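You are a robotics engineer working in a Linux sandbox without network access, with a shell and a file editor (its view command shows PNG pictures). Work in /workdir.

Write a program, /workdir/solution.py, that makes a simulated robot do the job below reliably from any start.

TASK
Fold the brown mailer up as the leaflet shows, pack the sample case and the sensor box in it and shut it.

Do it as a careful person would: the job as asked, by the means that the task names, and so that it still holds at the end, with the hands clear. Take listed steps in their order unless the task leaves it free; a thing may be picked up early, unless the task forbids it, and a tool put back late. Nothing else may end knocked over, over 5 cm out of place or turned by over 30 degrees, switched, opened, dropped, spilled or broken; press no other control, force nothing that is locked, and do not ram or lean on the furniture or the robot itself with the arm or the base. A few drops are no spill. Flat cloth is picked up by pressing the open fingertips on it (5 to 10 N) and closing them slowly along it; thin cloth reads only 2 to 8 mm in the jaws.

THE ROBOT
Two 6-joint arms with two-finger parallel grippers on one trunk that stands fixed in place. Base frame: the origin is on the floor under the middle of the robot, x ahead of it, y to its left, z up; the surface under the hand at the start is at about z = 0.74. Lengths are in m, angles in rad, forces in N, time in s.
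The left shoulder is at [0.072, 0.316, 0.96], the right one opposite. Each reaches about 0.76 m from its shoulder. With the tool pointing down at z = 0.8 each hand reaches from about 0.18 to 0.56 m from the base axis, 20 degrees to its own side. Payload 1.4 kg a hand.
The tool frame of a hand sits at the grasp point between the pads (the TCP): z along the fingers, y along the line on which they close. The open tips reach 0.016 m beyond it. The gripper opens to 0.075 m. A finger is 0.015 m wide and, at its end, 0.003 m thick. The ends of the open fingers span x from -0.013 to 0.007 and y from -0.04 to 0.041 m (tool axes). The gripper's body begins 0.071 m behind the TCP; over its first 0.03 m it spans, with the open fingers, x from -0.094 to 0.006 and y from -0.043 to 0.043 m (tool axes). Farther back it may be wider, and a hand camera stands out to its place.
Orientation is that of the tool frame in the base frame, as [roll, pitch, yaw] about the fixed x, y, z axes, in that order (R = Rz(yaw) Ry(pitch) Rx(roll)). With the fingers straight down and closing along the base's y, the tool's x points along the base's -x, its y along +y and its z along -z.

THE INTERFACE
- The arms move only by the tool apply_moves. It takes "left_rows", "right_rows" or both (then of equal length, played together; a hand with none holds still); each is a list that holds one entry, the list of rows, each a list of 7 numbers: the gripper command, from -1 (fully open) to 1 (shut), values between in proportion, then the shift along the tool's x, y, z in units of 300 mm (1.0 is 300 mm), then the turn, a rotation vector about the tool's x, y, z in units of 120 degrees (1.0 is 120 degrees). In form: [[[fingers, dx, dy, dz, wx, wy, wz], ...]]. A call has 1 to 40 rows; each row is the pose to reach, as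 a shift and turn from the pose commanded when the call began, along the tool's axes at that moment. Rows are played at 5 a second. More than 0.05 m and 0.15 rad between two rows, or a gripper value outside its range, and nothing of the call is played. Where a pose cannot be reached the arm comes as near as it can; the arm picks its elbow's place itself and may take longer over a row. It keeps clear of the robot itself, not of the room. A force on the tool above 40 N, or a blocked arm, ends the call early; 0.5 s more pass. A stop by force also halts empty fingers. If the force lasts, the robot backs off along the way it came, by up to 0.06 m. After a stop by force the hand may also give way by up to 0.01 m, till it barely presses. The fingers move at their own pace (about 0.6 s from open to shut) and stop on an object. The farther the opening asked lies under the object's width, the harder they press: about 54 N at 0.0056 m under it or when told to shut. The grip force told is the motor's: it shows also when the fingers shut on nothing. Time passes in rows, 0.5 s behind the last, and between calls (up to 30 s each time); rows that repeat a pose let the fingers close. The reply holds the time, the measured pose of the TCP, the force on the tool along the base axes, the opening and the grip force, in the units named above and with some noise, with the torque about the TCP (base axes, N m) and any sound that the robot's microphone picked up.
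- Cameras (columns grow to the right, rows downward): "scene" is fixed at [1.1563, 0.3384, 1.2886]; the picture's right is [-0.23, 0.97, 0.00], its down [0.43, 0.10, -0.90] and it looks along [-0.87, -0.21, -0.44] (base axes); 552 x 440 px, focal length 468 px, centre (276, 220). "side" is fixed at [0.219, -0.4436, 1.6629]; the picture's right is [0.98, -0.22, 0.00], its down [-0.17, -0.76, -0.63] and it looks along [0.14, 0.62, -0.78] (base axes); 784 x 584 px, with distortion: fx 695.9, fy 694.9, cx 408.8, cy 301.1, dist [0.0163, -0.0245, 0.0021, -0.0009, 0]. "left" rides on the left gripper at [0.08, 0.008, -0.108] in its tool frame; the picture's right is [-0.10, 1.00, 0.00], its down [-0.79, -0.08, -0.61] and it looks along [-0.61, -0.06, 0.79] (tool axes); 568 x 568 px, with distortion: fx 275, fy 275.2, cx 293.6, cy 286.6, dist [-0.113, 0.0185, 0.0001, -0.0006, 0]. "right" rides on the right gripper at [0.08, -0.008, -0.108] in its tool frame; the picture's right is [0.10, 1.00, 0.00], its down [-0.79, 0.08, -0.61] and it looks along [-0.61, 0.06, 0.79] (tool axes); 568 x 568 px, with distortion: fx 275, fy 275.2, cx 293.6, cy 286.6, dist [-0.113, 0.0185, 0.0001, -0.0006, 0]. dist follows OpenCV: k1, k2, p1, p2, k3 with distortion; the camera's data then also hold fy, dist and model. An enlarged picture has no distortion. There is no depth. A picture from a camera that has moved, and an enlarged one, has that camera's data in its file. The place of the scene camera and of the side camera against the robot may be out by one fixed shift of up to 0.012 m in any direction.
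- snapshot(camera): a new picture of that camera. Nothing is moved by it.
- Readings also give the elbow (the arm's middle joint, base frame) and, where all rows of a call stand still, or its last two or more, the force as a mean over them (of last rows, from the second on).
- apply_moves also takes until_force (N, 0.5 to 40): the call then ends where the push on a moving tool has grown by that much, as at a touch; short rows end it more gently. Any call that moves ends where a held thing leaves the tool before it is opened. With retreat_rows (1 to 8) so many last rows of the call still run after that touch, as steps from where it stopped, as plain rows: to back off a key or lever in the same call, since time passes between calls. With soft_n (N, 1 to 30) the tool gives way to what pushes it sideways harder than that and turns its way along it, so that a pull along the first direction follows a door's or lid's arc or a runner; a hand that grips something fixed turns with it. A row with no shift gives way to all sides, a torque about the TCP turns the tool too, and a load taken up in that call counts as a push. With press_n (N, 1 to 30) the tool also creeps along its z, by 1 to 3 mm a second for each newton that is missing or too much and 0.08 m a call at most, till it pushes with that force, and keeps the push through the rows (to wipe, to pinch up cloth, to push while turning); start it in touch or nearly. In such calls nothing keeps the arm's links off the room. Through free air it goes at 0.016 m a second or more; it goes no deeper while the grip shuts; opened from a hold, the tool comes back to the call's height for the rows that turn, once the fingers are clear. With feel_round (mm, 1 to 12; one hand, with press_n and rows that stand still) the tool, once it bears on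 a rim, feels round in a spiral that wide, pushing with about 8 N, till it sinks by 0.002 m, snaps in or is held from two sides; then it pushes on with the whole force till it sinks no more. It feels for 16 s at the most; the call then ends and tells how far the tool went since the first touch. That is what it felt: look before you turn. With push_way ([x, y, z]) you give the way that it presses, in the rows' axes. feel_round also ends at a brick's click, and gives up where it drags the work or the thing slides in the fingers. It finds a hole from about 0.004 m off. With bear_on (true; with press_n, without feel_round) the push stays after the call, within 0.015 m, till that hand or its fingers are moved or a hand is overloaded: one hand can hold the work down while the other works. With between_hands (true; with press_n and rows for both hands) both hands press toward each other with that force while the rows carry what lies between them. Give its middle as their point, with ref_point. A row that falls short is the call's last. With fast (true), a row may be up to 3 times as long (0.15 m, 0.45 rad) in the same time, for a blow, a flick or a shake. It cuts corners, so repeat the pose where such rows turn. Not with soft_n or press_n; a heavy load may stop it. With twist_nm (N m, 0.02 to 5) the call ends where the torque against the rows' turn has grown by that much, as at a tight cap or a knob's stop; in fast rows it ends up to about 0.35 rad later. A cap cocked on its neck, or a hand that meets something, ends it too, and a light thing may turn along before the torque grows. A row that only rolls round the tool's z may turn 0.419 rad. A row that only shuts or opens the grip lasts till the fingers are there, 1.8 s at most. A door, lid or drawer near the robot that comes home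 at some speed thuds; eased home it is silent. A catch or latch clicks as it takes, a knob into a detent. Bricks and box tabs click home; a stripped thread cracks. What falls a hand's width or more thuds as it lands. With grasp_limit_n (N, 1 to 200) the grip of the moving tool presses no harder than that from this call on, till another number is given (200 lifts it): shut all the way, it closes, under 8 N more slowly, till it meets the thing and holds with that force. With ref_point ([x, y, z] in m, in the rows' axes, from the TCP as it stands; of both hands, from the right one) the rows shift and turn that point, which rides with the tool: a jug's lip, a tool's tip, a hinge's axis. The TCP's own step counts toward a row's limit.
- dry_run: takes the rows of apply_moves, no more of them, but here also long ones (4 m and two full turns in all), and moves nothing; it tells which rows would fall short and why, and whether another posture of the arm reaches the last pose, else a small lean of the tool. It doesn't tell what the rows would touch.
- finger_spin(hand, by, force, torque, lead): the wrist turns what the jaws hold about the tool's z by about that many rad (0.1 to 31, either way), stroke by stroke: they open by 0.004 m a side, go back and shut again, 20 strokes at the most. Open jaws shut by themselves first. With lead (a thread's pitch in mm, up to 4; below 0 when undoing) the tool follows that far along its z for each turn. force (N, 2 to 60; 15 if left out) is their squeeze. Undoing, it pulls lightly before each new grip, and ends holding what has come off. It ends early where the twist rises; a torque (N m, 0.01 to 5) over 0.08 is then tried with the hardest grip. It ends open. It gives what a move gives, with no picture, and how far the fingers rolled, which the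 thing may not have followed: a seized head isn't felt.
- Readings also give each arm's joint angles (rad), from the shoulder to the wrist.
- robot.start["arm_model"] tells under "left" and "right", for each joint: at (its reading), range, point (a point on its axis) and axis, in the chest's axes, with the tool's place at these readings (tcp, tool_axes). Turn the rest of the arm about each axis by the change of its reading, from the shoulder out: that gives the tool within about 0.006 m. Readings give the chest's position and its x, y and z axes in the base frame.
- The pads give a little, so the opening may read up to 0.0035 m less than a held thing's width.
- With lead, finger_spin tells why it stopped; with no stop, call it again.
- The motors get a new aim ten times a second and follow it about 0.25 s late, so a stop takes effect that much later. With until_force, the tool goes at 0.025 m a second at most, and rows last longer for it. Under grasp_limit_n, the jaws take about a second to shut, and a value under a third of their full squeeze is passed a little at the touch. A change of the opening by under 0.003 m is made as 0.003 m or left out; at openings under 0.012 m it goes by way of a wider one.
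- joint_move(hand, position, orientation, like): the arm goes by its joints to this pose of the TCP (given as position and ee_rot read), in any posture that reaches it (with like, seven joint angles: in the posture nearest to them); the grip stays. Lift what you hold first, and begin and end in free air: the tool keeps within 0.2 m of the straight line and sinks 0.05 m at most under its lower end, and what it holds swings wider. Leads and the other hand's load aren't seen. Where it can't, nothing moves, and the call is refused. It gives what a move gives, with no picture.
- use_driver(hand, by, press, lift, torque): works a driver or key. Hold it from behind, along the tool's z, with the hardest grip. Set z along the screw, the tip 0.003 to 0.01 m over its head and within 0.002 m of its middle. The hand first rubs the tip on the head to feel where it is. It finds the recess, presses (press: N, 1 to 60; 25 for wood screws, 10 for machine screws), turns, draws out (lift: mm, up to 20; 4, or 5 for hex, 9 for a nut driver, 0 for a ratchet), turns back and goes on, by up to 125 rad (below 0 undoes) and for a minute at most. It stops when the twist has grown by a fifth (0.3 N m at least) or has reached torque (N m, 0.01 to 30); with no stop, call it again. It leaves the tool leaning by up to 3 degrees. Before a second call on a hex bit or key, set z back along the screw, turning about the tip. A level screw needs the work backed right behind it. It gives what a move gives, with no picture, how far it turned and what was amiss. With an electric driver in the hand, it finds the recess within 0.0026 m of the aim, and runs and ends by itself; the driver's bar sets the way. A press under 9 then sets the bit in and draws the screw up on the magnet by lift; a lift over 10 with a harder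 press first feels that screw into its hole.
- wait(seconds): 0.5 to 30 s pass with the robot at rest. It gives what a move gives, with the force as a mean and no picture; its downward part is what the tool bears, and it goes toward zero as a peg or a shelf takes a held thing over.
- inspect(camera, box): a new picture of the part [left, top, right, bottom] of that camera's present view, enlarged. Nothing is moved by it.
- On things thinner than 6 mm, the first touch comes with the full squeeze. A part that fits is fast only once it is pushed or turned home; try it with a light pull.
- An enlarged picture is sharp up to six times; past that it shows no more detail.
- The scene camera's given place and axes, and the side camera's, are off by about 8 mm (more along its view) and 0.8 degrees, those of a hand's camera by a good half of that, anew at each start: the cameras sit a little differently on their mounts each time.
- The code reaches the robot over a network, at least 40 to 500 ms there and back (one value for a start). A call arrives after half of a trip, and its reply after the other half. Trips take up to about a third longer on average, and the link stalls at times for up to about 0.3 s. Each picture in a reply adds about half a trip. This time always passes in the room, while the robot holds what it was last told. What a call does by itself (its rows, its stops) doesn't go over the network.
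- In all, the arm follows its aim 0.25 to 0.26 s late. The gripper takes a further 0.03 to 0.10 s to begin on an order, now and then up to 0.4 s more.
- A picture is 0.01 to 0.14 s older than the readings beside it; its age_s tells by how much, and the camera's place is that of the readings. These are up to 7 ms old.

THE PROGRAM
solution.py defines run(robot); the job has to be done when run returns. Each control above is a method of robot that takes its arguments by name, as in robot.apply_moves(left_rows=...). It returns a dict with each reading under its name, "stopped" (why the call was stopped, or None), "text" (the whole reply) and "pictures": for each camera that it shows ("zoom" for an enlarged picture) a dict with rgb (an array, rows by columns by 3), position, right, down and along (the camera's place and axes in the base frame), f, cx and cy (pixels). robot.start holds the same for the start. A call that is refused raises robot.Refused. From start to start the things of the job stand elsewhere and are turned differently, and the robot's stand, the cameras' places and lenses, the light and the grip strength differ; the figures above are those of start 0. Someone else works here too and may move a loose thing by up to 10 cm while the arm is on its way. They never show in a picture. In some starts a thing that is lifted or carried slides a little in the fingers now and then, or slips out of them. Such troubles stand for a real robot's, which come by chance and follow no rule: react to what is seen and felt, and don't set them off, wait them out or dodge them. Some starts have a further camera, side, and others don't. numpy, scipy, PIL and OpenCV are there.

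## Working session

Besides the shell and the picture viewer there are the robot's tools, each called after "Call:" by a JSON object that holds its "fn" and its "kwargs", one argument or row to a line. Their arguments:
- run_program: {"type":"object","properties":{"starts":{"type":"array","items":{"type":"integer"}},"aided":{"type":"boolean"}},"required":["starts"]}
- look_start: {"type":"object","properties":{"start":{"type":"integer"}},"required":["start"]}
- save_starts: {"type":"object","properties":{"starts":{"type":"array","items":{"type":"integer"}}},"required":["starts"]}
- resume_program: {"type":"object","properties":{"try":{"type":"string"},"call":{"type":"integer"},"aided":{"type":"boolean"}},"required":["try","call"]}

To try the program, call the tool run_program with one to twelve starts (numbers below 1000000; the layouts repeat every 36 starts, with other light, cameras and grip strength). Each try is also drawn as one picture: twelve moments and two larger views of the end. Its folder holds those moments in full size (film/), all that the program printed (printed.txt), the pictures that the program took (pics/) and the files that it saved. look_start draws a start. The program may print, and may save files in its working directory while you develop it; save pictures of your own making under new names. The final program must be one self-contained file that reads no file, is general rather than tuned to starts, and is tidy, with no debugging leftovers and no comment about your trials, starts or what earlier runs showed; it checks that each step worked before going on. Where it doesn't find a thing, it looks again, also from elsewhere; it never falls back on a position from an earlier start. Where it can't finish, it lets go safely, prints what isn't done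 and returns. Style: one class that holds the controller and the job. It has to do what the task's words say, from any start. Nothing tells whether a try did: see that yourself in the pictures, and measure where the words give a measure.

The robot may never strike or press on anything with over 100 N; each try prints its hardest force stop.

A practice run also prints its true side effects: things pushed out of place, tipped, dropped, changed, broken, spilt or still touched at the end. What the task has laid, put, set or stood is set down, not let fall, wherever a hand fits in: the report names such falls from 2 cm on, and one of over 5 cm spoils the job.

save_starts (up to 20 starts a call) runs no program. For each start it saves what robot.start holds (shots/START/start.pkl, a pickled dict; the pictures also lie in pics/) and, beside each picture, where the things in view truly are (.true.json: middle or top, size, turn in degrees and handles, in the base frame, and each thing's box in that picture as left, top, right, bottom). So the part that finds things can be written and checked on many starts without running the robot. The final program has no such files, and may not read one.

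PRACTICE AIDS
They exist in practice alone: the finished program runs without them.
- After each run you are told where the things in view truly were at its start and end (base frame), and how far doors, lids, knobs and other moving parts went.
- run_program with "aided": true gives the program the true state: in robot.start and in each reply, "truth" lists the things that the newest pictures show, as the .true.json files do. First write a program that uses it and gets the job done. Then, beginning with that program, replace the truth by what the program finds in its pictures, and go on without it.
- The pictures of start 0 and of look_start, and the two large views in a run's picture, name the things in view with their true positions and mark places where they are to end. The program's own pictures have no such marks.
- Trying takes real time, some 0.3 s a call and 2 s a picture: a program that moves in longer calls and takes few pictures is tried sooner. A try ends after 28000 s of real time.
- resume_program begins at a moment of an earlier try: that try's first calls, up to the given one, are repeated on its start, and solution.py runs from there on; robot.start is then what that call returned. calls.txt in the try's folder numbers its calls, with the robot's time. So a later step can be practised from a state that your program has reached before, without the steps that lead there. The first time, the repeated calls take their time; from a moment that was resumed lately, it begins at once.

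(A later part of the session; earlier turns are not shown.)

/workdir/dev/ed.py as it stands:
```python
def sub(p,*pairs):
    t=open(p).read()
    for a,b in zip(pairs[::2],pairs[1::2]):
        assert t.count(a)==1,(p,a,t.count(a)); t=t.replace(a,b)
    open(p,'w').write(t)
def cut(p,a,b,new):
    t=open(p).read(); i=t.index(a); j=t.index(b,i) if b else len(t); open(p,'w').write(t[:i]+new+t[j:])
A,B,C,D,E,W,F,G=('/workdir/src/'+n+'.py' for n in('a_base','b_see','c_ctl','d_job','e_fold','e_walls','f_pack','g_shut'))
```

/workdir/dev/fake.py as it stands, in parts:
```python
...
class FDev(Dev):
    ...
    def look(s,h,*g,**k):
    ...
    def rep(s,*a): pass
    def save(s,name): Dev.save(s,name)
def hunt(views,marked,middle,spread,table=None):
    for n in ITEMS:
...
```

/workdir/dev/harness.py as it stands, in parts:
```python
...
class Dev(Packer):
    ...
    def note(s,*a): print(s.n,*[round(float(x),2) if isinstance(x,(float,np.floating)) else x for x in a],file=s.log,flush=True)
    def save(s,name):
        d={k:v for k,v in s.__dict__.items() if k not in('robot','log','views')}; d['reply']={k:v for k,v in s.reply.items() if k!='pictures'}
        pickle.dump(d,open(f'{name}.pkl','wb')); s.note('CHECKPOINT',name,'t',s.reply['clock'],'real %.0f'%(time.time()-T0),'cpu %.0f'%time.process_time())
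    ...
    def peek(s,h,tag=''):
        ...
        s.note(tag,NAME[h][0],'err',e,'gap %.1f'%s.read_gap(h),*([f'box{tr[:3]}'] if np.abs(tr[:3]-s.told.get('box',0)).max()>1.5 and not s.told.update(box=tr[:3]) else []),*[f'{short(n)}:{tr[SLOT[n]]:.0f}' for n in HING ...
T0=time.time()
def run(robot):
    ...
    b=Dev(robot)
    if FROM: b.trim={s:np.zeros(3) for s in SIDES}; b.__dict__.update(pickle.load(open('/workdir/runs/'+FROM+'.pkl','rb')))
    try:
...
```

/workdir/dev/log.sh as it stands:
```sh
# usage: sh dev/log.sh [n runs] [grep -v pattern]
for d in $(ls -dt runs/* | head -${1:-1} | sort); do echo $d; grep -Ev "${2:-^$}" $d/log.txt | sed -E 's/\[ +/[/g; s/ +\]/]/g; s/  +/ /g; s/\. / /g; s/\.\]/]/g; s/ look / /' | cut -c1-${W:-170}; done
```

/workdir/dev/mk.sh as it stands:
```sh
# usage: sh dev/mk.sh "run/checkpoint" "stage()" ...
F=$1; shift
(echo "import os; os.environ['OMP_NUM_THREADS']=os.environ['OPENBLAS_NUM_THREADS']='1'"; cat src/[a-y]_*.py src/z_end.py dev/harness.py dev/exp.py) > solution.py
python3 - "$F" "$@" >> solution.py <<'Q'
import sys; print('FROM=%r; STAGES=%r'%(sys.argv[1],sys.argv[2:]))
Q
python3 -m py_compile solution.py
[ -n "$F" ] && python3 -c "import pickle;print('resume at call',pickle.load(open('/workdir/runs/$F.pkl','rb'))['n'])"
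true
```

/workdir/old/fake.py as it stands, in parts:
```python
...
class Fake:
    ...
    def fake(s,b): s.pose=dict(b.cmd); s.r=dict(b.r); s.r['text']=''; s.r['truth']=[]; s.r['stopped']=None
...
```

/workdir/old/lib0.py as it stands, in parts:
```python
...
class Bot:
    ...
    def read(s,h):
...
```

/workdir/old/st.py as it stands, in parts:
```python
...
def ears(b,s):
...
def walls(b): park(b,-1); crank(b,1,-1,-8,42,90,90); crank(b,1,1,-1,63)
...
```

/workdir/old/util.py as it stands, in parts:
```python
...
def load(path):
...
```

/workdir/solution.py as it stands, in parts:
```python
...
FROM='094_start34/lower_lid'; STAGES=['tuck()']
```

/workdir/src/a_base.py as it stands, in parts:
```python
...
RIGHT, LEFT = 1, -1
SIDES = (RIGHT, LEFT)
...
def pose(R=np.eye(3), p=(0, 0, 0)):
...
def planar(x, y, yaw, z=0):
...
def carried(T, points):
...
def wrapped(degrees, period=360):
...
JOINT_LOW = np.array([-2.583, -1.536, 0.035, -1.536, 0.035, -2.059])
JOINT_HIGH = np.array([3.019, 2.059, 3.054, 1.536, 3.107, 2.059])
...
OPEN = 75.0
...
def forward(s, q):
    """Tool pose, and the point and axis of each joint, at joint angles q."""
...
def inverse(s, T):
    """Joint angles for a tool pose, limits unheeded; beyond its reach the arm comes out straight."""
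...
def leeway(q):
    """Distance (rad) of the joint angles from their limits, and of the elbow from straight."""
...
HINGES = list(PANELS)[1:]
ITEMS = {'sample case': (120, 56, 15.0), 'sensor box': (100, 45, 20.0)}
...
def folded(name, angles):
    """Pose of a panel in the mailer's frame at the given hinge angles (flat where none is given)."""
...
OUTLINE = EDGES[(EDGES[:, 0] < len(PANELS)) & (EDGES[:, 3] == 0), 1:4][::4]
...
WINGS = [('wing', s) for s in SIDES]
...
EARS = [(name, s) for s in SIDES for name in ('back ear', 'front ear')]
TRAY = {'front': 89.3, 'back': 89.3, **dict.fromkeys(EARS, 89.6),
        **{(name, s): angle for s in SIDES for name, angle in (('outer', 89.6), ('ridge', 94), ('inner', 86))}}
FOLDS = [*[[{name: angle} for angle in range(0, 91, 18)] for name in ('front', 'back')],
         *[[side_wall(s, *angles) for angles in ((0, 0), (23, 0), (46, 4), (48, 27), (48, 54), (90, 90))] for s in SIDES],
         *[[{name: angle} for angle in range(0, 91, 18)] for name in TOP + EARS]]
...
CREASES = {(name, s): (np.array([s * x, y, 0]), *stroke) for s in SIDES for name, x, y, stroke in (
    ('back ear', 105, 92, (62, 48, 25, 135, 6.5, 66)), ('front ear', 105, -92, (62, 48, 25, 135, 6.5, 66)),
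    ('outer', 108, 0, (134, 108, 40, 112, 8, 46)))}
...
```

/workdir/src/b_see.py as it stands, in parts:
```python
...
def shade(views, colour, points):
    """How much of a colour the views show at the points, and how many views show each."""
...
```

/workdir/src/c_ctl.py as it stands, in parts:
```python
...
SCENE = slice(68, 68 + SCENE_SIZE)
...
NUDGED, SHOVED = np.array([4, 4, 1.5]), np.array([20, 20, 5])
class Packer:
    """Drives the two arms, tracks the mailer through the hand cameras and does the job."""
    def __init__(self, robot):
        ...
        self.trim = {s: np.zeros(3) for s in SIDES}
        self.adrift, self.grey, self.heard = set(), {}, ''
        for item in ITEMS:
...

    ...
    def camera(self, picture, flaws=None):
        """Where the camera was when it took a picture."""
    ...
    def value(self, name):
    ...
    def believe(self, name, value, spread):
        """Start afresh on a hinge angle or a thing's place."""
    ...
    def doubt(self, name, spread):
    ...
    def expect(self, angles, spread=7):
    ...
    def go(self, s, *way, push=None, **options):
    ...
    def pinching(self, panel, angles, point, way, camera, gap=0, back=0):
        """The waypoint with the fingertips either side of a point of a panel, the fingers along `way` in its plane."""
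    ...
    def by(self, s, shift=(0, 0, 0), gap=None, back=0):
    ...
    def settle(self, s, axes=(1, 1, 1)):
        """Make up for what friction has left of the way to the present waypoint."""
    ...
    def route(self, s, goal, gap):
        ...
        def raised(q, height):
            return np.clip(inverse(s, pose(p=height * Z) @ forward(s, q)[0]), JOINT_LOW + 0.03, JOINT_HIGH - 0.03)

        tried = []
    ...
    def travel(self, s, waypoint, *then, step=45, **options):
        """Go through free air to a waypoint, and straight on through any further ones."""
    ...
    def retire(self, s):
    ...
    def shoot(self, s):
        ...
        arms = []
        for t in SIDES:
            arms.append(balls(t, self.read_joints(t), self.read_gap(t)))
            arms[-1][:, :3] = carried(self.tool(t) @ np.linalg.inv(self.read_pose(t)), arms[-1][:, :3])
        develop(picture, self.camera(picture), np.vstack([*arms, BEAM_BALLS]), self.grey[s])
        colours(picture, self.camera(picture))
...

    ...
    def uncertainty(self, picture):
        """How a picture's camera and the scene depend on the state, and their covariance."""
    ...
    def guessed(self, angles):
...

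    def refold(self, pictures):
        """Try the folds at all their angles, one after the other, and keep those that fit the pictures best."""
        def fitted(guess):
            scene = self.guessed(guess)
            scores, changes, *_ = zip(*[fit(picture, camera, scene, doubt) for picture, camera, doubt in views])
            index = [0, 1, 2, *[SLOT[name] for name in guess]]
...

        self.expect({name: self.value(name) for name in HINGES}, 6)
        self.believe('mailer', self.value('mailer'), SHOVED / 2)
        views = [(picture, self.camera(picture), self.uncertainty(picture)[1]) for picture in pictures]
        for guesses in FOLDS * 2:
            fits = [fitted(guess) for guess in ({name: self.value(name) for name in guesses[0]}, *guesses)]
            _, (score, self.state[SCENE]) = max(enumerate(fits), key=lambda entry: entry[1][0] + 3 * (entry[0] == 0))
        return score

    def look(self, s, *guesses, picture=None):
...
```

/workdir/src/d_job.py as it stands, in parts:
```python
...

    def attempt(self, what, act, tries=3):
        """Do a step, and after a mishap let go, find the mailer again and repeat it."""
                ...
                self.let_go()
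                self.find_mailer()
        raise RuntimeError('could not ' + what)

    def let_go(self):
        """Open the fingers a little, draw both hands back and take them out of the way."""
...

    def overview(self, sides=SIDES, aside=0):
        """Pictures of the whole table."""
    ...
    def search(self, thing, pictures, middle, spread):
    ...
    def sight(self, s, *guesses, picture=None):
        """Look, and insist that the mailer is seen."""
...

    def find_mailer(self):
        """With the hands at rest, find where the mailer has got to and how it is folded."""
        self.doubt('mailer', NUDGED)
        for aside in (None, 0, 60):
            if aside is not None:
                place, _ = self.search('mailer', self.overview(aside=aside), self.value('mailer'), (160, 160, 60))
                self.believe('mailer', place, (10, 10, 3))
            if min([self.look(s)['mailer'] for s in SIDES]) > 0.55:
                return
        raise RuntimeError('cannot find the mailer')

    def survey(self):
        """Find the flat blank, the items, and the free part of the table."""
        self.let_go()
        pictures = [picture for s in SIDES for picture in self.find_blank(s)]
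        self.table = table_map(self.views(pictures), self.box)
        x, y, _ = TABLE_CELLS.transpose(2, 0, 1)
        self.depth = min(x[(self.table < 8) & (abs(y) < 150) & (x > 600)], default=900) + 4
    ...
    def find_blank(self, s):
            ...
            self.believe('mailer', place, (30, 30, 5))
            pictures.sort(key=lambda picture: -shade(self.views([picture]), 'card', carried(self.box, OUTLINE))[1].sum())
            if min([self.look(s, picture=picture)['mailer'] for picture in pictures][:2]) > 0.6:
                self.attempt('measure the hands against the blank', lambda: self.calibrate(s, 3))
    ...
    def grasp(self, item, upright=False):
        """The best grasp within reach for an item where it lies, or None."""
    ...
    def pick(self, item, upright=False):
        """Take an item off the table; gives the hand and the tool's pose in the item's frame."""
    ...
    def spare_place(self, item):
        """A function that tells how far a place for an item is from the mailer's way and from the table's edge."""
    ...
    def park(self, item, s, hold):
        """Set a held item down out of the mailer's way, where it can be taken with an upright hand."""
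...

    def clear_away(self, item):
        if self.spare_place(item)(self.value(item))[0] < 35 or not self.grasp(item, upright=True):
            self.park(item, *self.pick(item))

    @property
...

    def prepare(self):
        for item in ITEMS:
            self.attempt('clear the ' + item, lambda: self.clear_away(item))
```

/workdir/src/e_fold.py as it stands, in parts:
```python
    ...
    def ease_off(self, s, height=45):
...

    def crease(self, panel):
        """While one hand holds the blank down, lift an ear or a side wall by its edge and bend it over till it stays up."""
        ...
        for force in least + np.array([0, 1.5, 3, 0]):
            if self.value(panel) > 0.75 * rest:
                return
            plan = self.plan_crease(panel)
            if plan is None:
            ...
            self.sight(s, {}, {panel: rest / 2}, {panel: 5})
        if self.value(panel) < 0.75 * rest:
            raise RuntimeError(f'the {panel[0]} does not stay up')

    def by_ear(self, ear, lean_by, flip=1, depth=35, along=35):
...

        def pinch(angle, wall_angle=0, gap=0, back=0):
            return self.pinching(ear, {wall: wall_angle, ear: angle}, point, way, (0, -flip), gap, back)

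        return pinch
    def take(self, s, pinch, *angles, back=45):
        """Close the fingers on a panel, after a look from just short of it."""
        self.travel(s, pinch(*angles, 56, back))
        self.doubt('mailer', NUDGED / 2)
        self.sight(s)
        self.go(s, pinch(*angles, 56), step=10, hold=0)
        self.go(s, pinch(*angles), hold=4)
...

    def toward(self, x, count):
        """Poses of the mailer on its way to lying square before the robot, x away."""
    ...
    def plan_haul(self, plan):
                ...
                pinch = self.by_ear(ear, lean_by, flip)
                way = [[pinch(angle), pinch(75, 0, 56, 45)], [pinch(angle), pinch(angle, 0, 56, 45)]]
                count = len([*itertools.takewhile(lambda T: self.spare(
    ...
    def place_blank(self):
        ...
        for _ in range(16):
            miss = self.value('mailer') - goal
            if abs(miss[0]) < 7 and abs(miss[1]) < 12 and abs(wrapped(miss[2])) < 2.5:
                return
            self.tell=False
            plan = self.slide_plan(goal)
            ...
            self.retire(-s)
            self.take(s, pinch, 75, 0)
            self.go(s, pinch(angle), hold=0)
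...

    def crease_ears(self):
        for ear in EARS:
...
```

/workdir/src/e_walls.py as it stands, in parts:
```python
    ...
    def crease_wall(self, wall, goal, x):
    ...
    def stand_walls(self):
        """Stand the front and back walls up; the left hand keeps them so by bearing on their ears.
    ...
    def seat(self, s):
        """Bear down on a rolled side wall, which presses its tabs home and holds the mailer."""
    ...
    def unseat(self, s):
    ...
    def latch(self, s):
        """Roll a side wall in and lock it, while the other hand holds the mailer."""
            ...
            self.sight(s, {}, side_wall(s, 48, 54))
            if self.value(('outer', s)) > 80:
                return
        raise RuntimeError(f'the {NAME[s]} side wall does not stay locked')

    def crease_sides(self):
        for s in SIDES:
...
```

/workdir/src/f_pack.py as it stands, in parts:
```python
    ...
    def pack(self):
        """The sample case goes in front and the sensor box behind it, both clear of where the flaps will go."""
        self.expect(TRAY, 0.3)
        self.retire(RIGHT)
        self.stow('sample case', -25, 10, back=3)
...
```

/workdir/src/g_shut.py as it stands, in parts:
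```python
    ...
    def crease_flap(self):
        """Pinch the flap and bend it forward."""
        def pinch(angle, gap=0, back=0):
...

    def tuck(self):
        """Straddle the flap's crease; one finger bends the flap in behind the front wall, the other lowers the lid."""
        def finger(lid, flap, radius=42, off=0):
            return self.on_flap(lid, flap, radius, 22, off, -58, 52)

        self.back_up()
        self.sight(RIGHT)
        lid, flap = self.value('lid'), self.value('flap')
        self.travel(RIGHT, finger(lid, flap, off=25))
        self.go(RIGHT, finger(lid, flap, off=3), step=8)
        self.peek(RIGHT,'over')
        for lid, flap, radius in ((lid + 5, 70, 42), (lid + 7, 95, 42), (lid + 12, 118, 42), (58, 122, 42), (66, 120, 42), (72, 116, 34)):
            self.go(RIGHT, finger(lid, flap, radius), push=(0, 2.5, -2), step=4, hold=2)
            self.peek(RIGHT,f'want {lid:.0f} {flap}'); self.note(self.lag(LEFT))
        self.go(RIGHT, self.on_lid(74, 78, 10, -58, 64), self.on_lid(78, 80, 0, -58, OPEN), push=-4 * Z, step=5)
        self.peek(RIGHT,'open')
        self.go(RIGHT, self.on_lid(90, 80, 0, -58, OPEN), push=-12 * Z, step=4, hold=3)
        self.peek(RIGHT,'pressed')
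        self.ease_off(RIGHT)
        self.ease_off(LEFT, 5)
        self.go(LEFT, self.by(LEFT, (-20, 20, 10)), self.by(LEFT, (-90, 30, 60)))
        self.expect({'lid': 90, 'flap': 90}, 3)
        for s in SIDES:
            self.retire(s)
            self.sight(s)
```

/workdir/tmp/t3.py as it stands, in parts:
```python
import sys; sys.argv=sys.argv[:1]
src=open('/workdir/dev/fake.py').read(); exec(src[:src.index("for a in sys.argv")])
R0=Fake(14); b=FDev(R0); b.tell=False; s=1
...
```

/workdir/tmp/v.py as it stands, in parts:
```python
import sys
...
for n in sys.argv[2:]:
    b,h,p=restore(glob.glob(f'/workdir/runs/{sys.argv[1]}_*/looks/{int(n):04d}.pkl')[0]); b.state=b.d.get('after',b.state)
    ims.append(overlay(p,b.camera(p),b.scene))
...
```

```bash
cd /workdir && python3 - <<'Q'
exec(open('dev/ed.py').read())
sub(C,'''        self.expect({name: self.value(name) for name in HINGES}, 6)
        self.believe('mailer', self.value('mailer'), SHOVED / 2)
        views = [(picture, self.camera(picture), self.uncertainty(picture)[1]) for picture in pictures]
        for guesses in FOLDS * 2:
            fits = [fitted(guess) for guess in ({name: self.value(name) for name in guesses[0]}, *guesses)]
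            _, (score, self.state[SCENE]) = max(enumerate(fits), key=lambda entry: entry[1][0] + 3 * (entry[0] == 0))
        return score
''','''        self.expect({name: self.value(name) for name in HINGES if name not in self.locked}, 6)
        self.believe('mailer', self.value('mailer'), SHOVED / 2)
        views = [(picture, self.camera(picture), self.uncertainty(picture)[1]) for picture in pictures]
        self.state[SCENE] = max((fitted({}, place) for place in places), key=lambda entry: entry[0])[1]
        for guesses in 2 * [guesses for guesses in FOLDS if not self.locked & set(guesses[0])]:
            kept, scene = fitted({name: self.value(name) for name in guesses[0]})
            self.state[SCENE] = max((kept + 3, scene), *map(fitted, guesses), key=lambda entry: entry[0])[1]
''','''    def refold(self, pictures):
        """Try the folds at all their angles, one after the other, and keep those that fit the pictures best."""
        def fitted(guess):
            scene = self.guessed(guess)
''','''    def refold(self, pictures, places):
        """Try the mailer at some places, then each loose fold at all its angles, and keep what fits the pictures best."""
        def fitted(guess, place=None):
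            scene = self.guessed(guess)
            scene[:3] = scene[:3] if place is None else place
''',"self.adrift, self.grey, self.heard = set(), {}, ''","self.adrift, self.locked, self.grey, self.heard = set(), set(), {}, ''")
cut(D,'    def find_mailer','    def survey','''    def find_mailer(self):
        """Look the table over, and find where the mailer has got to and how it is folded."""
        for aside in (0, 60):
            pictures, state, cov = self.overview(aside=aside), self.state.copy(), self.cov.copy()
            place, _ = self.search('mailer', pictures, self.value('mailer'), (160, 160, 60))
            pictures = self.clearest(pictures, planar(*place))[:3]
            self.refold(pictures, [self.value('mailer'), place])
            if np.mean([self.look(picture['hand'], picture=picture)['mailer'] for picture in pictures]) > 0.55:
                return
            self.state, self.cov = state, cov
        raise RuntimeError('cannot find the mailer')

    def clearest(self, pictures, box):
        """Pictures in the order of how much they show of the blank at a pose."""
        return sorted(pictures, key=lambda picture: -shade(self.views([picture]), 'card', carried(box, OUTLINE))[1].sum())

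''')
sub(D,"""            pictures.sort(key=lambda picture: -shade(self.views([picture]), 'card', carried(self.box, OUTLINE))[1].sum())
            if min([self.look(s, picture=picture)['mailer'] for picture in pictures][:2]) > 0.6:""",
"""            if min([self.look(s, picture=picture)['mailer'] for picture in self.clearest(pictures, self.box)][:2]) > 0.6:""")
cut(D,'    def attempt','    def let_go','''    def attempt(self, what, act, tries=4):
        """Do a step, and after a mishap let go, find the mailer again and repeat it."""
        for left in range(tries, 0, -1):
            try:
                return act()
            except RuntimeError as mishap:
                if left == 1:
                    raise
                print(f'Trying again to {what}: {mishap}.')
                self.let_go()
                self.find_mailer()

''')
sub(D,"""    def prepare(self):
        for item in ITEMS:
            self.attempt('clear the ' + item, lambda: self.clear_away(item))
""","","""    def clear_away(self, item):
        if self.spare_place(item)(self.value(item))[0] < 35 or not self.grasp(item, upright=True):
            self.park(item, *self.pick(item))
""","""    def clear_away(self):
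        for item in ITEMS:
            if self.spare_place(item)(self.value(item))[0] < 35 or not self.grasp(item, upright=True):
                self.park(item, *self.pick(item))
""")
sub(E,"""        self.find_mailer()

    def place_blank(self):""","""        for t in SIDES:
            self.sight(t)

    def place_blank(self, slack=1):""","""            miss = self.value('mailer') - goal
            if abs(miss[0]) < 7 and abs(miss[1]) < 12 and abs(wrapped(miss[2])) < 2.5:
                return
""","""            if self.lies_at(self.flat_x, slack):
                return
            slack = 1
""","""        def pinch(angle, wall_angle=0, gap=0, back=0):
            return self.pinching(ear, {wall: wall_angle, ear: angle}, point, way, (0, -flip), gap, back)
""","""        def pinch(angle, wall_angle=self.value(wall), gap=0, back=0):
            return self.pinching(ear, {wall: wall_angle, ear: angle}, point, way, (0, -flip), gap, back)
""","way = [[pinch(angle), pinch(75, 0, 56, 45)], [pinch(angle), pinch(angle, 0, 56, 45)]]","way = [[pinch(angle), pinch(75, gap=56, back=45)], [pinch(angle), pinch(angle, gap=56, back=45)]]",
"self.take(s, pinch, 75, 0)","self.take(s, pinch, 75)",
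"self.travel(s, pinch(*angles, 56, back))","self.travel(s, pinch(*angles, gap=56, back=back))","self.go(s, pinch(*angles, 56), step=10, hold=0)","self.go(s, pinch(*angles, gap=56), step=10, hold=0)",
"""            if self.value(panel) > 0.75 * rest:
                return
            plan""","""            if self.creased(panel):
                return
            plan""","        if self.value(panel) < 0.75 * rest:\n            raise","        if not self.creased(panel):\n            raise",
"""    def crease(self, panel):""","""    def creased(self, panel):
        return self.value(panel) > 0.75 * CREASES[panel][-1]

    def crease(self, panel):""","""    def toward(self""","""    def lies_at(self, x, slack):
        \"\"\"Whether the mailer lies square before the robot, x away.\"\"\"
        miss = self.value('mailer') - (x, 0, -90)
        return (abs(np.r_[miss[:2], wrapped(miss[2])]) < slack * np.array([7, 12, 2.5])).all()

    def toward(self""")
cut(E,'    def crease_ears',None,'''    def crease_blank(self):
        """Place the blank, and crease its ears and side walls."""
        self.place_blank()
        for panel in (*EARS, ('outer', RIGHT), ('outer', LEFT)):
            if not self.creased(panel):
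                self.place_blank(3)
                self.crease(panel)
        for s in SIDES:
            self.ease_off(s)
''')
sub(W,"""            if self.value(('outer', s)) > 80:
                return
""","""            if self.value(('outer', s)) > 80:
                held = {name: angle for name, angle in TRAY.items() if name[-1] != -s}
                self.locked.update(held)
                return self.expect(held, 0.5)
""")
cut(W,'    def crease_sides',None,'''    def fold_tray(self):
        """Stand the front and back walls up, and lock the side walls over their ears."""
        if not self.locked:
            if not self.lies_at(self.wall_x, 10):
                self.place_blank()
            self.crease_wall('back', 63, self.wall_x)
            self.crease_wall('front', 42, self.wall_x)
            self.stand_walls()
            self.latch(RIGHT)
        self.seat(RIGHT)
        if self.push[LEFT].any():
            self.unseat(LEFT)
        self.latch(LEFT)
        self.unseat(RIGHT)
''')
sub(F,"        self.expect(TRAY, 0.3)\n","")
cut(G,'    def tuck',None,'''    def tuck(self):
        """Straddle the flap's crease; one finger bends the flap in behind the front wall, the other lowers the lid."""
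        def finger(lid, flap, radius=42, off=0):
            return self.on_flap(lid, flap, radius, 22, off, -58, 52)

        self.back_up()
        self.sight(RIGHT)
        lid, flap = self.value('lid'), self.value('flap')
        self.travel(RIGHT, finger(lid, flap, off=25))
        self.go(RIGHT, finger(lid, flap, off=3), step=8)
        self.go(RIGHT, finger(lid + 4, 70), finger(lid + 5, 95), push=(0, 2.5, -1), step=4, hold=0)
        self.go(RIGHT, finger(lid + 10, 120), finger(52, 126), push=(0, 4, 0), step=4, hold=2)
        self.peek(RIGHT,'bent')
        self.settle(RIGHT, (0, 1, 1))
        self.peek(RIGHT,'bent')
        self.expect({'lid': 54, 'flap': 120}, 7)
        self.look(RIGHT, {}, {'flap': 95}, {'flap': 60})
        self.go(RIGHT, finger(60, 126), finger(67, 122), finger(73, 117, 34), push=(0, 3, -3), step=4, hold=2)
        self.peek(RIGHT,'in')
        self.go(RIGHT, self.on_lid(74, 78, 10, -58, 64), self.on_lid(78, 80, 0, -58, OPEN), push=-4 * Z, step=5)
        self.go(RIGHT, self.on_lid(90, 80, 0, -58, OPEN), push=-12 * Z, step=4, hold=3)
        self.peek(RIGHT,'pressed')
        self.ease_off(RIGHT)
        self.ease_off(LEFT, 5)
        self.go(LEFT, self.by(LEFT, (-20, 20, 10)), self.by(LEFT, (-90, 30, 60)))
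        self.expect({'lid': 90, 'flap': 90}, 3)

    def shut(self):
        """Fold the wings and the flap, tuck them in, and see that the lid stays down."""
        if self.value('lid') < 50:
            if self.value('flap') < 35:
                self.crease_flap()
            if min(map(self.value, WINGS)) < 75:
                self.fold_wings()
                self.lower_lid()
            self.tuck()
        for s in SIDES:
            self.retire(s)
        self.doubt('mailer', NUDGED)
        for s in SIDES:
            self.sight(s, {}, {'lid': 80, 'flap': 92}, {'lid': 70, 'flap': 35}, {'lid': 50, 'flap': 55})
        if self.value('lid') < 86 or self.value('flap') < 80:
            raise RuntimeError('the lid is not shut')

    # ------------------------------------------------------------ the job

    def work(self):
        steps = [('find the things', self.survey, 1), ('clear the things out of the way', self.clear_away, 4),
                 ('crease the blank', self.crease_blank, 6), ('fold the mailer up', self.fold_tray, 4),
                 ('pack the things', self.pack, 5), ('shut the lid', self.shut, 4)]
        try:
            while steps:
                self.attempt(*steps[0])
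                del steps[0]
            print('The mailer is folded, packed and shut.')
        except (RuntimeError, self.robot.Refused) as mishap:
            print(f'Stopped: {mishap}. Still to do:', ', '.join(what for what, *_ in steps) + '.')
            self.let_go()
''')
sub('dev/harness.py',"T0=time.time()","""def _wrap(name):
    def f(s,*a,**k):
        if name in s.skip: return
        s.note('==',name,*a); r=getattr(Packer,name)(s,*a,**k); s.save(f'{name}{s.n}'); return r
    setattr(Dev,name,f)
for _n in 'survey clear_away crease_blank stand_walls latch fold_tray pack crease_flap fold_wings lower_lid tuck'.split(): _wrap(_n)
def _let_go(s):
    import sys
    e=sys.exc_info()[1]
    if e is not None: s.note('MISHAP',e,[f.name for f in traceback.extract_tb(e.__traceback__)][1:]); s.save(f'mishap{s.n}')
    Packer.let_go(s)
Dev.let_go=_let_go; Dev.skip=()
def _rest(s,k): s.skip='survey clear_away crease_blank fold_tray pack'.split()[:k]; s.work()
Dev.go_on=_rest
T0=time.time()""","if FROM: b.trim={s:np.zeros(3) for s in SIDES};","if FROM: b.trim={s:np.zeros(3) for s in SIDES}; b.locked=set();","if k not in('robot','log','views')","if k not in('robot','log','views','skip')")
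sub('dev/fake.py',"    def save(s,name): Dev.save(s,name)\n","    def save(s,name): pass\n")
Q
sh dev/mk.sh "" "work()" && N=900 python3 dev/fake.py 14:730 4:848 35:660
```

```text
The mailer is folded, packed and shut.
-- 14:730 depth 730 clock 756 calls 408
48 depth 736.0
52 park [460. 405. 330.]
63 park [ 460. -390.  270.]
70 haul ('back ear', 1) 1 85 4 4
194 choose 12.42
196 TIGHT ['right'] {'body': 4}
197 TIGHT ['right'] {'body': 4}
260 grip 2.2 0.1
262 [0.1, 0.4, -0.1] 0.1 26.25
264 [0.1, 0.4, -0.1] 0.1 26.06
266 [0.1, 0.4, -0.1] 0.1 26.06
273 [0.1, 0.4, -0.1]
280 [0.1, 0.4, -0.1]
297 grip 2.2 0.0
299 [0.1, -0.4, -0.4] 0.0 26.25
301 [0.1, -0.4, -0.4] 0.0 26.06
303 [0.1, -0.4, -0.4] 0.0 26.06
310 [0.1, -0.4, -0.4]
346 TIGHT ['right'] {'limit': -71}

The mailer is folded, packed and shut.
-- 4:848 depth 848 clock 736 calls 388
48 depth 856.0
48 haul ('back ear', 1) 1 65 14 14
238 grip 2.2 0.0
240 [0.4, -0.7, -0.3] 0.0 26.23
242 [0.4, -0.7, -0.3] 0.0 26.05
244 [0.4, -0.7, -0.3] 0.0 26.04
251 [0.4, -0.7, -0.3]
258 [0.4, -0.7, -0.3]
275 grip 2.2 0.1
277 [0.0, -0.4, 0.2] 0.1 26.23
279 [0.0, -0.4, 0.2] 0.1 26.05
281 [0.0, -0.4, 0.2] 0.1 26.04
288 [0.0, -0.4, 0.2]
326 TIGHT ['right'] {'limit': -71}

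The mailer is folded, packed and shut.
-- 35:660 depth 660 clock 754 calls 408
48 depth 664.0
52 park [460. 360.   0.]
63 park [ 280. -375.   30.]
70 haul ('back ear', 1) 1 85 4 4
194 choose 12.42
196 TIGHT ['right'] {'body': 4}
197 TIGHT ['right'] {'body': 4}
260 grip 2.2 0.0
262 [-0.1, -0.6, 0.5] 0.0 26.25
264 [-0.1, -0.6, 0.5] 0.0 26.06
266 [-0.1, -0.6, 0.5] 0.0 26.06
273 [-0.1, -0.6, 0.5]
280 [-0.1, -0.6, 0.5]
297 grip 2.2 0.1
299 [-0.1, -0.8, 0.3] 0.1 26.25
301 [-0.1, -0.8, 0.3] 0.1 26.06
303 [-0.1, -0.8, 0.3] 0.1 26.06
310 [-0.1, -0.8, 0.3]
346 TIGHT ['right'] {'limit': -71}
```

```bash
cd /workdir && python3 - <<'Q'
exec(open('dev/ed.py').read())
sub(C,"""            return np.clip(inverse(s, pose(p=height * Z) @ forward(s, q)[0]), JOINT_LOW + 0.03, JOINT_HIGH - 0.03)
""","""            q = np.clip(inverse(s, pose(p=height * Z) @ forward(s, q)[0]), JOINT_LOW + 0.03, JOINT_HIGH - 0.03)
            return q if leeway(q) > 0 else rest
""")
Q
sh dev/mk.sh "" "work()" && N=3000 python3 dev/fake.py 4:848 | grep -E "TIGHT|ROUTE|clock|Error"; python3 - <<'Q'
import pickle,numpy as np
L=pickle.load(open('/workdir/tmp/layouts.pkl','rb'))
for n in sorted(L):
    print(n,*[f"{k[:6]}({t['centre'][0]*1e3:.0f},{t['centre'][1]*1e3:.0f},{t['yaw']:.0f})" for k,t in L[n].items() if k in('brown mailer','sample case','sensor box')],end=' | ' if n%2==0 else '\n')
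Q
```

```text
-- 4:848 depth 848 clock 738 calls 388
326 TIGHT ['right'] {'limit': 9}
0 brown (276,125,-59) sample(415,515,140) sensor(397,-258,-43) | 1 brown (411,107,25) sample(464,479,-102) sensor(478,-228,-177)
2 brown (328,41,-80) sample(576,309,44) sensor(513,-152,-106) | 3 brown (397,145,21) sample(482,516,35) sensor(437,-248,-94)
4 brown (467,94,-165) sample(374,407,-57) sensor(461,-361,82) | 5 brown (410,2,-56) sample(559,329,37) sensor(484,-300,126)
6 brown (406,152,-128) sample(583,426,-78) sensor(314,-233,64) | 7 brown (412,124,-63) sample(442,403,-66) sensor(548,-183,-56)
8 brown (535,203,97) sample(545,495,-177) sensor(704,-140,39) | 9 brown (429,132,-94) sample(540,487,-173) sensor(630,-147,-137)
10 brown (363,46,-61) sample(341,342,-8) sensor(374,-322,-145) | 11 brown (374,139,-111) sample(532,398,-174) sensor(441,-214,60)
12 brown (394,183,-57) sample(486,523,-7) sensor(362,-110,92) | 13 brown (413,74,-113) sample(650,413,-91) sensor(486,-326,124)
14 brown (366,78,-94) sample(484,337,-36) sensor(458,-275,-55) | 15 brown (351,-65,-79) sample(529,374,-117) sensor(582,-263,125)
16 brown (299,48,-110) sample(491,400,-96) sensor(321,-290,92) | 17 brown (388,45,-79) sample(531,441,135) sensor(612,-170,-129)
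18 brown (331,129,-68) sample(454,472,-155) sensor(295,-271,-157) | 19 brown (351,23,-67) sample(510,386,-137) sensor(375,-350,68)
20 brown (319,90,-106) sample(253,493,40) sensor(411,-365,54) | 21 brown (345,54,-127) sample(571,337,-124) sensor(269,-270,180)
22 brown (394,81,-70) sample(610,527,6) sensor(624,-143,23) | 23 brown (358,316,154) sample(289,573,-20) sensor(484,-257,41)
24 brown (375,-133,33) sample(352,318,-15) sensor(329,-409,6) | 25 brown (393,61,-12) sample(237,508,81) sensor(397,-151,120)
26 brown (272,-18,-73) sample(261,427,77) sensor(312,-451,-15) | 27 brown (539,43,94) sample(388,290,-143) sensor(537,-270,165)
28 brown (292,105,-83) sample(237,484,-169) sensor(485,-89,179) | 29 brown (347,41,-101) sample(436,375,-109) sensor(382,-423,-60)
30 brown (400,117,-84) sample(614,409,15) sensor(606,-156,-111) | 31 brown (380,-7,-78) sample(467,326,150) sensor(428,-388,50)
32 brown (498,-7,46) sample(541,420,-74) sensor(429,-358,-149) | 33 brown (356,27,-83) sample(545,278,50) sensor(305,-309,-151)
34 brown (372,141,-177) sample(402,397,-155) sensor(594,-283,33) | 35 brown (270,41,-77) sample(529,268,15) sensor(283,-339,29)
```

Call:
{"fn": "run_program", "kwargs": {
  "starts": [4,35],
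  "aided": true
}}

```text
start 4: the program ran to its end; ended at 927 s after 415 calls; force stops 0; side effects: none; picture: runs/097_start4/film.png
truly, at the start (base frame, m): brown mailer middle [0.467, 0.094, 0.741], turned -165.0 degrees; sample case middle [0.374, 0.407, 0.749], turned -57.0 degrees; brown mailer inside top [0.468, 0.09, 0.743], turned -165.0 degrees; sensor box middle [0.461, -0.361, 0.75], turned 82.0 degrees; brown mailer right back ear middle [0.362, -0.036, 0.741], turned to 0.0 degrees (shut 90.0, open 0.0); brown mailer right lid wing middle [0.401, -0.129, 0.741], turned to 0.0 degrees (shut 90.0, open 0.0); brown mailer right inner wall middle [0.262, 0.038, 0.741], turned to -0.0 degrees (shut 90.0, open 0.0); brown mailer right wall top middle [0.296, 0.048, 0.741], turned to -0.0 degrees (shut 90.0, open 0.0); brown mailer right outer wall middle [0.331, 0.057, 0.741], turned to -0.0 degrees (shut 90.0, open 0.0); brown mailer right front ear middle [0.311, 0.153, 0.741], turned to -0.0 degrees (shut 90.0, open 0.0); brown mailer lid middle [0.518, -0.096, 0.741], turned to 0.0 degrees (shut 90.0, open 0.0); brown mailer back wall middle [0.492, -0.002, 0.741], turned to -0.0 degrees (shut 90.0, open 0.0); brown mailer front wall middle [0.441, 0.189, 0.741], turned to 0.0 degrees (shut 90.0, open 0.0); brown mailer tuck flap middle [0.542, -0.187, 0.741], turned to -0.0 degrees (shut 90.0, open 0.0); brown mailer left front ear middle [0.572, 0.223, 0.741], turned to -0.0 degrees (shut 90.0, open 0.0); brown mailer left lid wing middle [0.635, -0.066, 0.741], turned to 0.0 degrees (shut 90.0, open 0.0)
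truly, at the end (base frame, m): brown mailer middle [0.399, -0.004, 0.741], turned -89.0 degrees; sample case middle [0.367, 0.004, 0.752], turned 91.0 degrees; brown mailer inside top [0.403, -0.004, 0.743], turned -89.0 degrees; sensor box middle [0.438, -0.009, 0.753], turned -87.0 degrees; brown mailer right wall top middle [0.401, -0.109, 0.806], turned to 93.3 degrees (shut 90.0, open 0.0); brown mailer left wall top middle [0.396, 0.101, 0.806], turned to 93.7 degrees (shut 90.0, open 0.0); brown mailer right outer wall middle [0.402, -0.112, 0.774], turned to 89.6 degrees (shut 90.0, open 0.0); brown mailer right front ear middle [0.364, -0.11, 0.773], turned to 89.6 degrees (shut 90.0, open 0.0); brown mailer right lid wing middle [0.401, -0.101, 0.78], turned to 89.1 degrees (shut 90.0, open 0.0); brown mailer right inner wall middle [0.401, -0.105, 0.774], turned to 86.1 degrees (shut 90.0, open 0.0); brown mailer right back ear middle [0.437, -0.108, 0.772], turned to 89.6 degrees (shut 90.0, open 0.0); brown mailer left outer wall middle [0.396, 0.105, 0.774], turned to 89.6 degrees (shut 90.0, open 0.0); brown mailer left front ear middle [0.36, 0.1, 0.773], turned to 89.6 degrees (shut 90.0, open 0.0); brown mailer left lid wing middle [0.396, 0.094, 0.78], turned to 89.1 degrees (shut 90.0, open 0.0); brown mailer left inner wall middle [0.397, 0.098, 0.774], turned to 85.7 degrees (shut 90.0, open 0.0); brown mailer left back ear middle [0.432, 0.102, 0.772], turned to 89.6 degrees (shut 90.0, open 0.0)
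truly, parts that move: brown mailer right back ear turns from 90 (shut) to 0 (open) degrees: 0 at the start, 0 to 130.3 on the way, 89.6 at the end; brown mailer right lid wing turns from 90 (shut) to 0 (open) degrees: 0 at the start, 0 to 93.2 on the way, 89.1 at the end; brown mailer right inner wall turns from 90 (shut) to 0 (open) degrees: -0 at the start, -0.4 to 110.5 on the way, 86.1 at the end; brown mailer right wall top turns from 90 (shut) to 0 (open) degrees: -0 at the start, -0.8 to 99.4 on the way, 93.3 at the end; brown mailer right outer wall turns from 90 (shut) to 0 (open) degrees: -0 at the start, -0 to 105.3 on the way, 89.6 at the end; brown mailer right front ear turns from 90 (shut) to 0 (open) degrees: -0 at the start, -0 to 130.2 on the way, 89.6 at the end; brown mailer lid turns from 90 (shut) to 0 (open) degrees: 0 at the start, -2 to 91 on the way, 90.9 at the end; brown mailer back wall turns from 90 (shut) to 0 (open) degrees: -0 at the start, -0.2 to 92 on the way, 91.1 at the end
The mailer is folded, packed and shut.

start 35: the program ran to its end; ended at 711 s after 274 calls; force stops 0; side effects: none; picture: runs/097_start35/film.png
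truly, at the start (base frame, m): brown mailer middle [0.27, 0.041, 0.741], turned -77.0 degrees; sample case middle [0.529, 0.268, 0.749], turned 15.0 degrees; brown mailer inside top [0.274, 0.042, 0.743], turned -77.0 degrees; sensor box middle [0.283, -0.339, 0.75], turned 29.0 degrees; brown mailer right wall top middle [0.31, -0.131, 0.741], turned to 0.0 degrees (shut 90.0, open 0.0); brown mailer right inner wall middle [0.318, -0.165, 0.741], turned to 0.0 degrees (shut 90.0, open 0.0); brown mailer right outer wall middle [0.302, -0.096, 0.741], turned to 0.0 degrees (shut 90.0, open 0.0); brown mailer right front ear middle [0.205, -0.112, 0.741], turned to -0.0 degrees (shut 90.0, open 0.0); brown mailer right back ear middle [0.396, -0.068, 0.741], turned to 0.0 degrees (shut 90.0, open 0.0); brown mailer left inner wall middle [0.223, 0.248, 0.741], turned to 0.0 degrees (shut 90.0, open 0.0); brown mailer front wall middle [0.174, 0.019, 0.741], turned to 0.0 degrees (shut 90.0, open 0.0); brown mailer back wall middle [0.367, 0.064, 0.741], turned to -0.0 degrees (shut 90.0, open 0.0); brown mailer right lid wing middle [0.49, -0.033, 0.741], turned to 0.0 degrees (shut 90.0, open 0.0); brown mailer left wall top middle [0.231, 0.214, 0.741], turned to 0.0 degrees (shut 90.0, open 0.0); brown mailer left back ear middle [0.335, 0.195, 0.741], turned to 0.0 degrees (shut 90.0, open 0.0); brown mailer left outer wall middle [0.239, 0.179, 0.741], turned to 0.0 degrees (shut 90.0, open 0.0)
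truly, at the end (base frame, m): brown mailer middle [0.338, -0.001, 0.75], turned -89.0 degrees; sample case middle [0.458, 0.363, 0.749], turned 0.0 degrees; brown mailer inside top [0.342, -0.001, 0.751], turned -89.0 degrees; sensor box middle [0.279, -0.371, 0.75], turned 31.0 degrees; brown mailer right inner wall middle [0.35, -0.177, 0.828], turned to 1.1 degrees (shut 90.0, open 0.0); brown mailer left inner wall middle [0.345, 0.176, 0.827], turned to 1.1 degrees (shut 90.0, open 0.0); brown mailer right wall top middle [0.346, -0.154, 0.801], turned to 1.0 degrees (shut 90.0, open 0.0); brown mailer left wall top middle [0.342, 0.153, 0.8], turned to 1.0 degrees (shut 90.0, open 0.0); brown mailer right outer wall middle [0.343, -0.131, 0.774], turned to 48.6 degrees (shut 90.0, open 0.0); brown mailer left outer wall middle [0.339, 0.129, 0.774], turned to 47.9 degrees (shut 90.0, open 0.0); brown mailer right back ear middle [0.437, -0.116, 0.769], turned to 67.6 degrees (shut 90.0, open 0.0); brown mailer left back ear middle [0.434, 0.117, 0.769], turned to 66.9 degrees (shut 90.0, open 0.0); brown mailer right front ear middle [0.246, -0.118, 0.789], turned to 67.5 degrees (shut 90.0, open 0.0); brown mailer left front ear middle [0.243, 0.114, 0.789], turned to 68.7 degrees (shut 90.0, open 0.0); brown mailer right lid wing middle [0.537, -0.12, 0.745], turned to 0.0 degrees (shut 90.0, open 0.0); brown mailer left lid wing middle [0.534, 0.123, 0.745], turned to 0.1 degrees (shut 90.0, open 0.0)
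truly, parts that move: brown mailer right wall top turns from 90 (shut) to 0 (open) degrees: 0 at the start, -0.7 to 9.8 on the way, 1 at the end; brown mailer right inner wall turns from 90 (shut) to 0 (open) degrees: 0 at the start, -0.3 to 8.8 on the way, 1.1 at the end; brown mailer right outer wall turns from 90 (shut) to 0 (open) degrees: 0 at the start, 0 to 106 on the way, 48.6 at the end; brown mailer right front ear turns from 90 (shut) to 0 (open) degrees: -0 at the start, -0 to 133.3 on the way, 67.5 at the end; brown mailer right back ear turns from 90 (shut) to 0 (open) degrees: 0 at the start, 0 to 131.3 on the way, 67.6 at the end; brown mailer left inner wall turns from 90 (shut) to 0 (open) degrees: 0 at the start, -0.4 to 9.3 on the way, 1.1 at the end; brown mailer front wall turns from 90 (shut) to 0 (open) degrees: 0 at the start, 0 to 0.5 on the way, 0.5 at the end; brown mailer back wall turns from 90 (shut) to 0 (open) degrees: -0 at the start, -0 to 9.2 on the way, 7 at the end
Trying again to fold the mailer up: the mailer is not where it was.
Trying again to fold the mailer up: the mailer is not where it was.
Trying again to fold the mailer up: the mailer is not where it was.
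Stopped: the mailer is not where it was. Still to do: fold the mailer up, pack the things, shut the lid.
```

```bash
cd /workdir; W=130 sh dev/log.sh 2 "File|~~| look |==| err " | cut -c1-150
```

```text
runs/097_start35
11 blank [281.2 55.6 -76.4] 0.85
13 tips 2 [4.9 -3.1 -7.6]
15 tips 2 [4.9 -2.9 -8.1]
17 tips 2 [5.1 -2.6 -8.4]
27 blank [269.7 36.4 -80] 0.82
29 tips 2 [4.9 0.7 -7.6]
31 tips 1 [4.8 0.7 -7.8]
33 tips 2 [4.9 0.9 -8.2]
34 depth 656.0
34 sample case [530.2 263.2 14.7] 0.79
34 sensor box [282.2 -336.8 27] 1.04
34 CHECKPOINT survey34 t 92.6 real 65 cpu 7
38 park [460 360 0]
49 park [280 -375 30]
56 CHECKPOINT clear_away56 t 145.7 real 111 cpu 11
56 haul ('back ear', 1) 1 85 4 4
187 CHECKPOINT crease_blank187 t 445.7 real 480 cpu 30
199 MISHAP the mailer is not where it was ['f', 'fold_tray', 'crease_wall', 'sight']
199 CHECKPOINT mishap199 t 470.3 real 507 cpu 31
222 MISHAP the mailer is not where it was ['f', 'fold_tray', 'crease_wall', 'crank', 'take', 'sight']
222 CHECKPOINT mishap222 t 545.2 real 595 cpu 76
247 MISHAP the mailer is not where it was ['f', 'fold_tray', 'crease_wall', 'crank', 'take', 'sight']
247 CHECKPOINT mishap247 t 625.7 real 689 cpu 121
270 MISHAP the mailer is not where it was ['attempt', 'f', 'fold_tray', 'crease_wall', 'crank', 'take', 'sight']
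270 CHECKPOINT mishap270 t 702.3 real 782 cpu 168
274 CHECKPOINT work t 711.2 real 787 cpu 168
runs/097_start4
11 blank [452.2 91.9 -162.7] 0.9
13 tips 2 [-7 1 7]
15 tips 1 [-7.2 1.2 6.9]
17 tips 2 [-7.8 1.9 7.5]
27 blank [468.6 96.6 -165.7] 0.91
29 tips 2 [1.6 3.3 -5]
31 tips 2 [1.4 3.2 -5.3]
33 tips 2 [1.2 3.2 -5.4]
34 depth 808.0
34 sample case [373.2 401.3 -54.8] 0.91
34 sensor box [457.8 -362.9 90] 0.97
34 CHECKPOINT survey34 t 96.6 real 67 cpu 7
34 CHECKPOINT clear_away34 t 96.6 real 67 cpu 7
34 haul ('back ear', 1) 1 85 14 14
165 CHECKPOINT crease_blank165 t 397.1 real 424 cpu 19
178 choose 14.4
180 TIGHT ['right'] {'body': 7}
181 TIGHT ['right'] {'body': 8}
235 CHECKPOINT stand_walls235 t 533.3 real 622 cpu 23
250 grip 8.6 42.6
253 grip 9.0 20.0
254 > heard: click, click
255 [-5.6, 4.2, 21.5] 19.3 17.62
262 [-0.9, -0.9, 28.0]
265 CHECKPOINT latch265 t 591.3 real 708 cpu 25
269 [-2.6, -1.1, 32.1]
286 grip 9.0 19.6
287 > heard: click, click
288 [-2.9, -6.1, 19.9] 17.9 19.82
295 [-1.8, -0.9, 28.3]
298 CHECKPOINT latch298 t 656.0 real 807 cpu 27
300 CHECKPOINT fold_tray300 t 661.3 real 812 cpu 27
333 sample case [-68.6 -50.5] [52.1 7]
350 sensor box [-45.4 16] [56 64.1]
350 CHECKPOINT pack350 t 788.1 real 933 cpu 29
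350 TIGHT ['right'] {'limit': 9}
360 CHECKPOINT crease_flap360 t 813.7 real 964 cpu 30
372 CHECKPOINT fold_wings372 t 841.1 real 1023 cpu 31
378 TIGHT ['left'] {'limit': 9}
380 TIGHT ['left'] {'limit': 9}
385 CHECKPOINT lower_lid385 t 865.2 real 1065 cpu 32
411 CHECKPOINT tuck411 t 918.4 real 1128 cpu 33
415 CHECKPOINT work t 925.6 real 1134 cpu 34
```

```bash
cd /workdir && sed -n '/CHECKPOINT crease_blank/,/mishap199/p' runs/097_start35/log.txt | sed -E 's/\[ +/[/g; s/  +/ /g' | cut -c1-170; python3 tmp/v.py 097 2>/dev/null; ls runs/097_start35/looks | tr '\n' ' ' | tail -c 330; sed -i 's#runs/{sys.argv\[1\]}_\*/looks#runs/{sys.argv[1].replace(":","_start") if ":" in sys.argv[1] else sys.argv[1]+"_*"}/looks#' tmp/v.py; cat tmp/v.py | tail -3 | head -1
```

```text
187 CHECKPOINT crease_blank187 t 445.7 real 480 cpu 30
187 == fold_tray
190 look r 0.69 d[0.6 1.5 0.2] box[320.2 0.9 -89.6] e[-0.8 -3.1 -0.6] rbe=66(0.5) ro=53(0.2)
192 pinch r err [-1.5 -0.4 -1.2] gap 2.1 rbe:79 rr:1
193 top r err [-1.3 -12.7 -9. ] gap 2.1 box[315. 0. -88.] back:9 rbe:92 rr:1
199 look r 0.42 d[4.5 69.9 0.4] box[336.5 7. -93.2] e[-1.5 8. -4.2] back=3(-) rbe=64!68(0.3) ro=55!49(-) lbe=70!67(0.5) lo=53!48(0.7)
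199 MISHAP the mailer is not where it was ['f', 'fold_tray', 'crease_wall', 'sight']
199 CHECKPOINT mishap199 t 470.3 real 507 cpu 31
7.pkl 0149.pkl 0157.pkl 0162.pkl 0167.pkl 0175.pkl 0177.pkl 0185.pkl 0190.pkl 0199.pkl 0203.pkl 0205.pkl 0207.pkl 0209.pkl 0212.pkl 0214.pkl 0216.pkl 0218.pkl 0222.pkl 0228.pkl 0230.pkl 0232.pkl 0234.pkl 0237.pkl 0239.pkl 0241.pkl 0243.pkl 0247.pkl 0251.pkl 0253.pkl 0255.pkl 0257.pkl 0260.pkl 0262.pkl 0264.pkl 0266.pkl 0270.pkl     b,h,p=restore(glob.glob(f'/workdir/runs/{sys.argv[1].replace(":","_start") if ":" in sys.argv[1] else sys.argv[1]+"_*"}/looks/{int(n):04d}.pkl')[0]); b.state=b.d.get('after',b.state)
```

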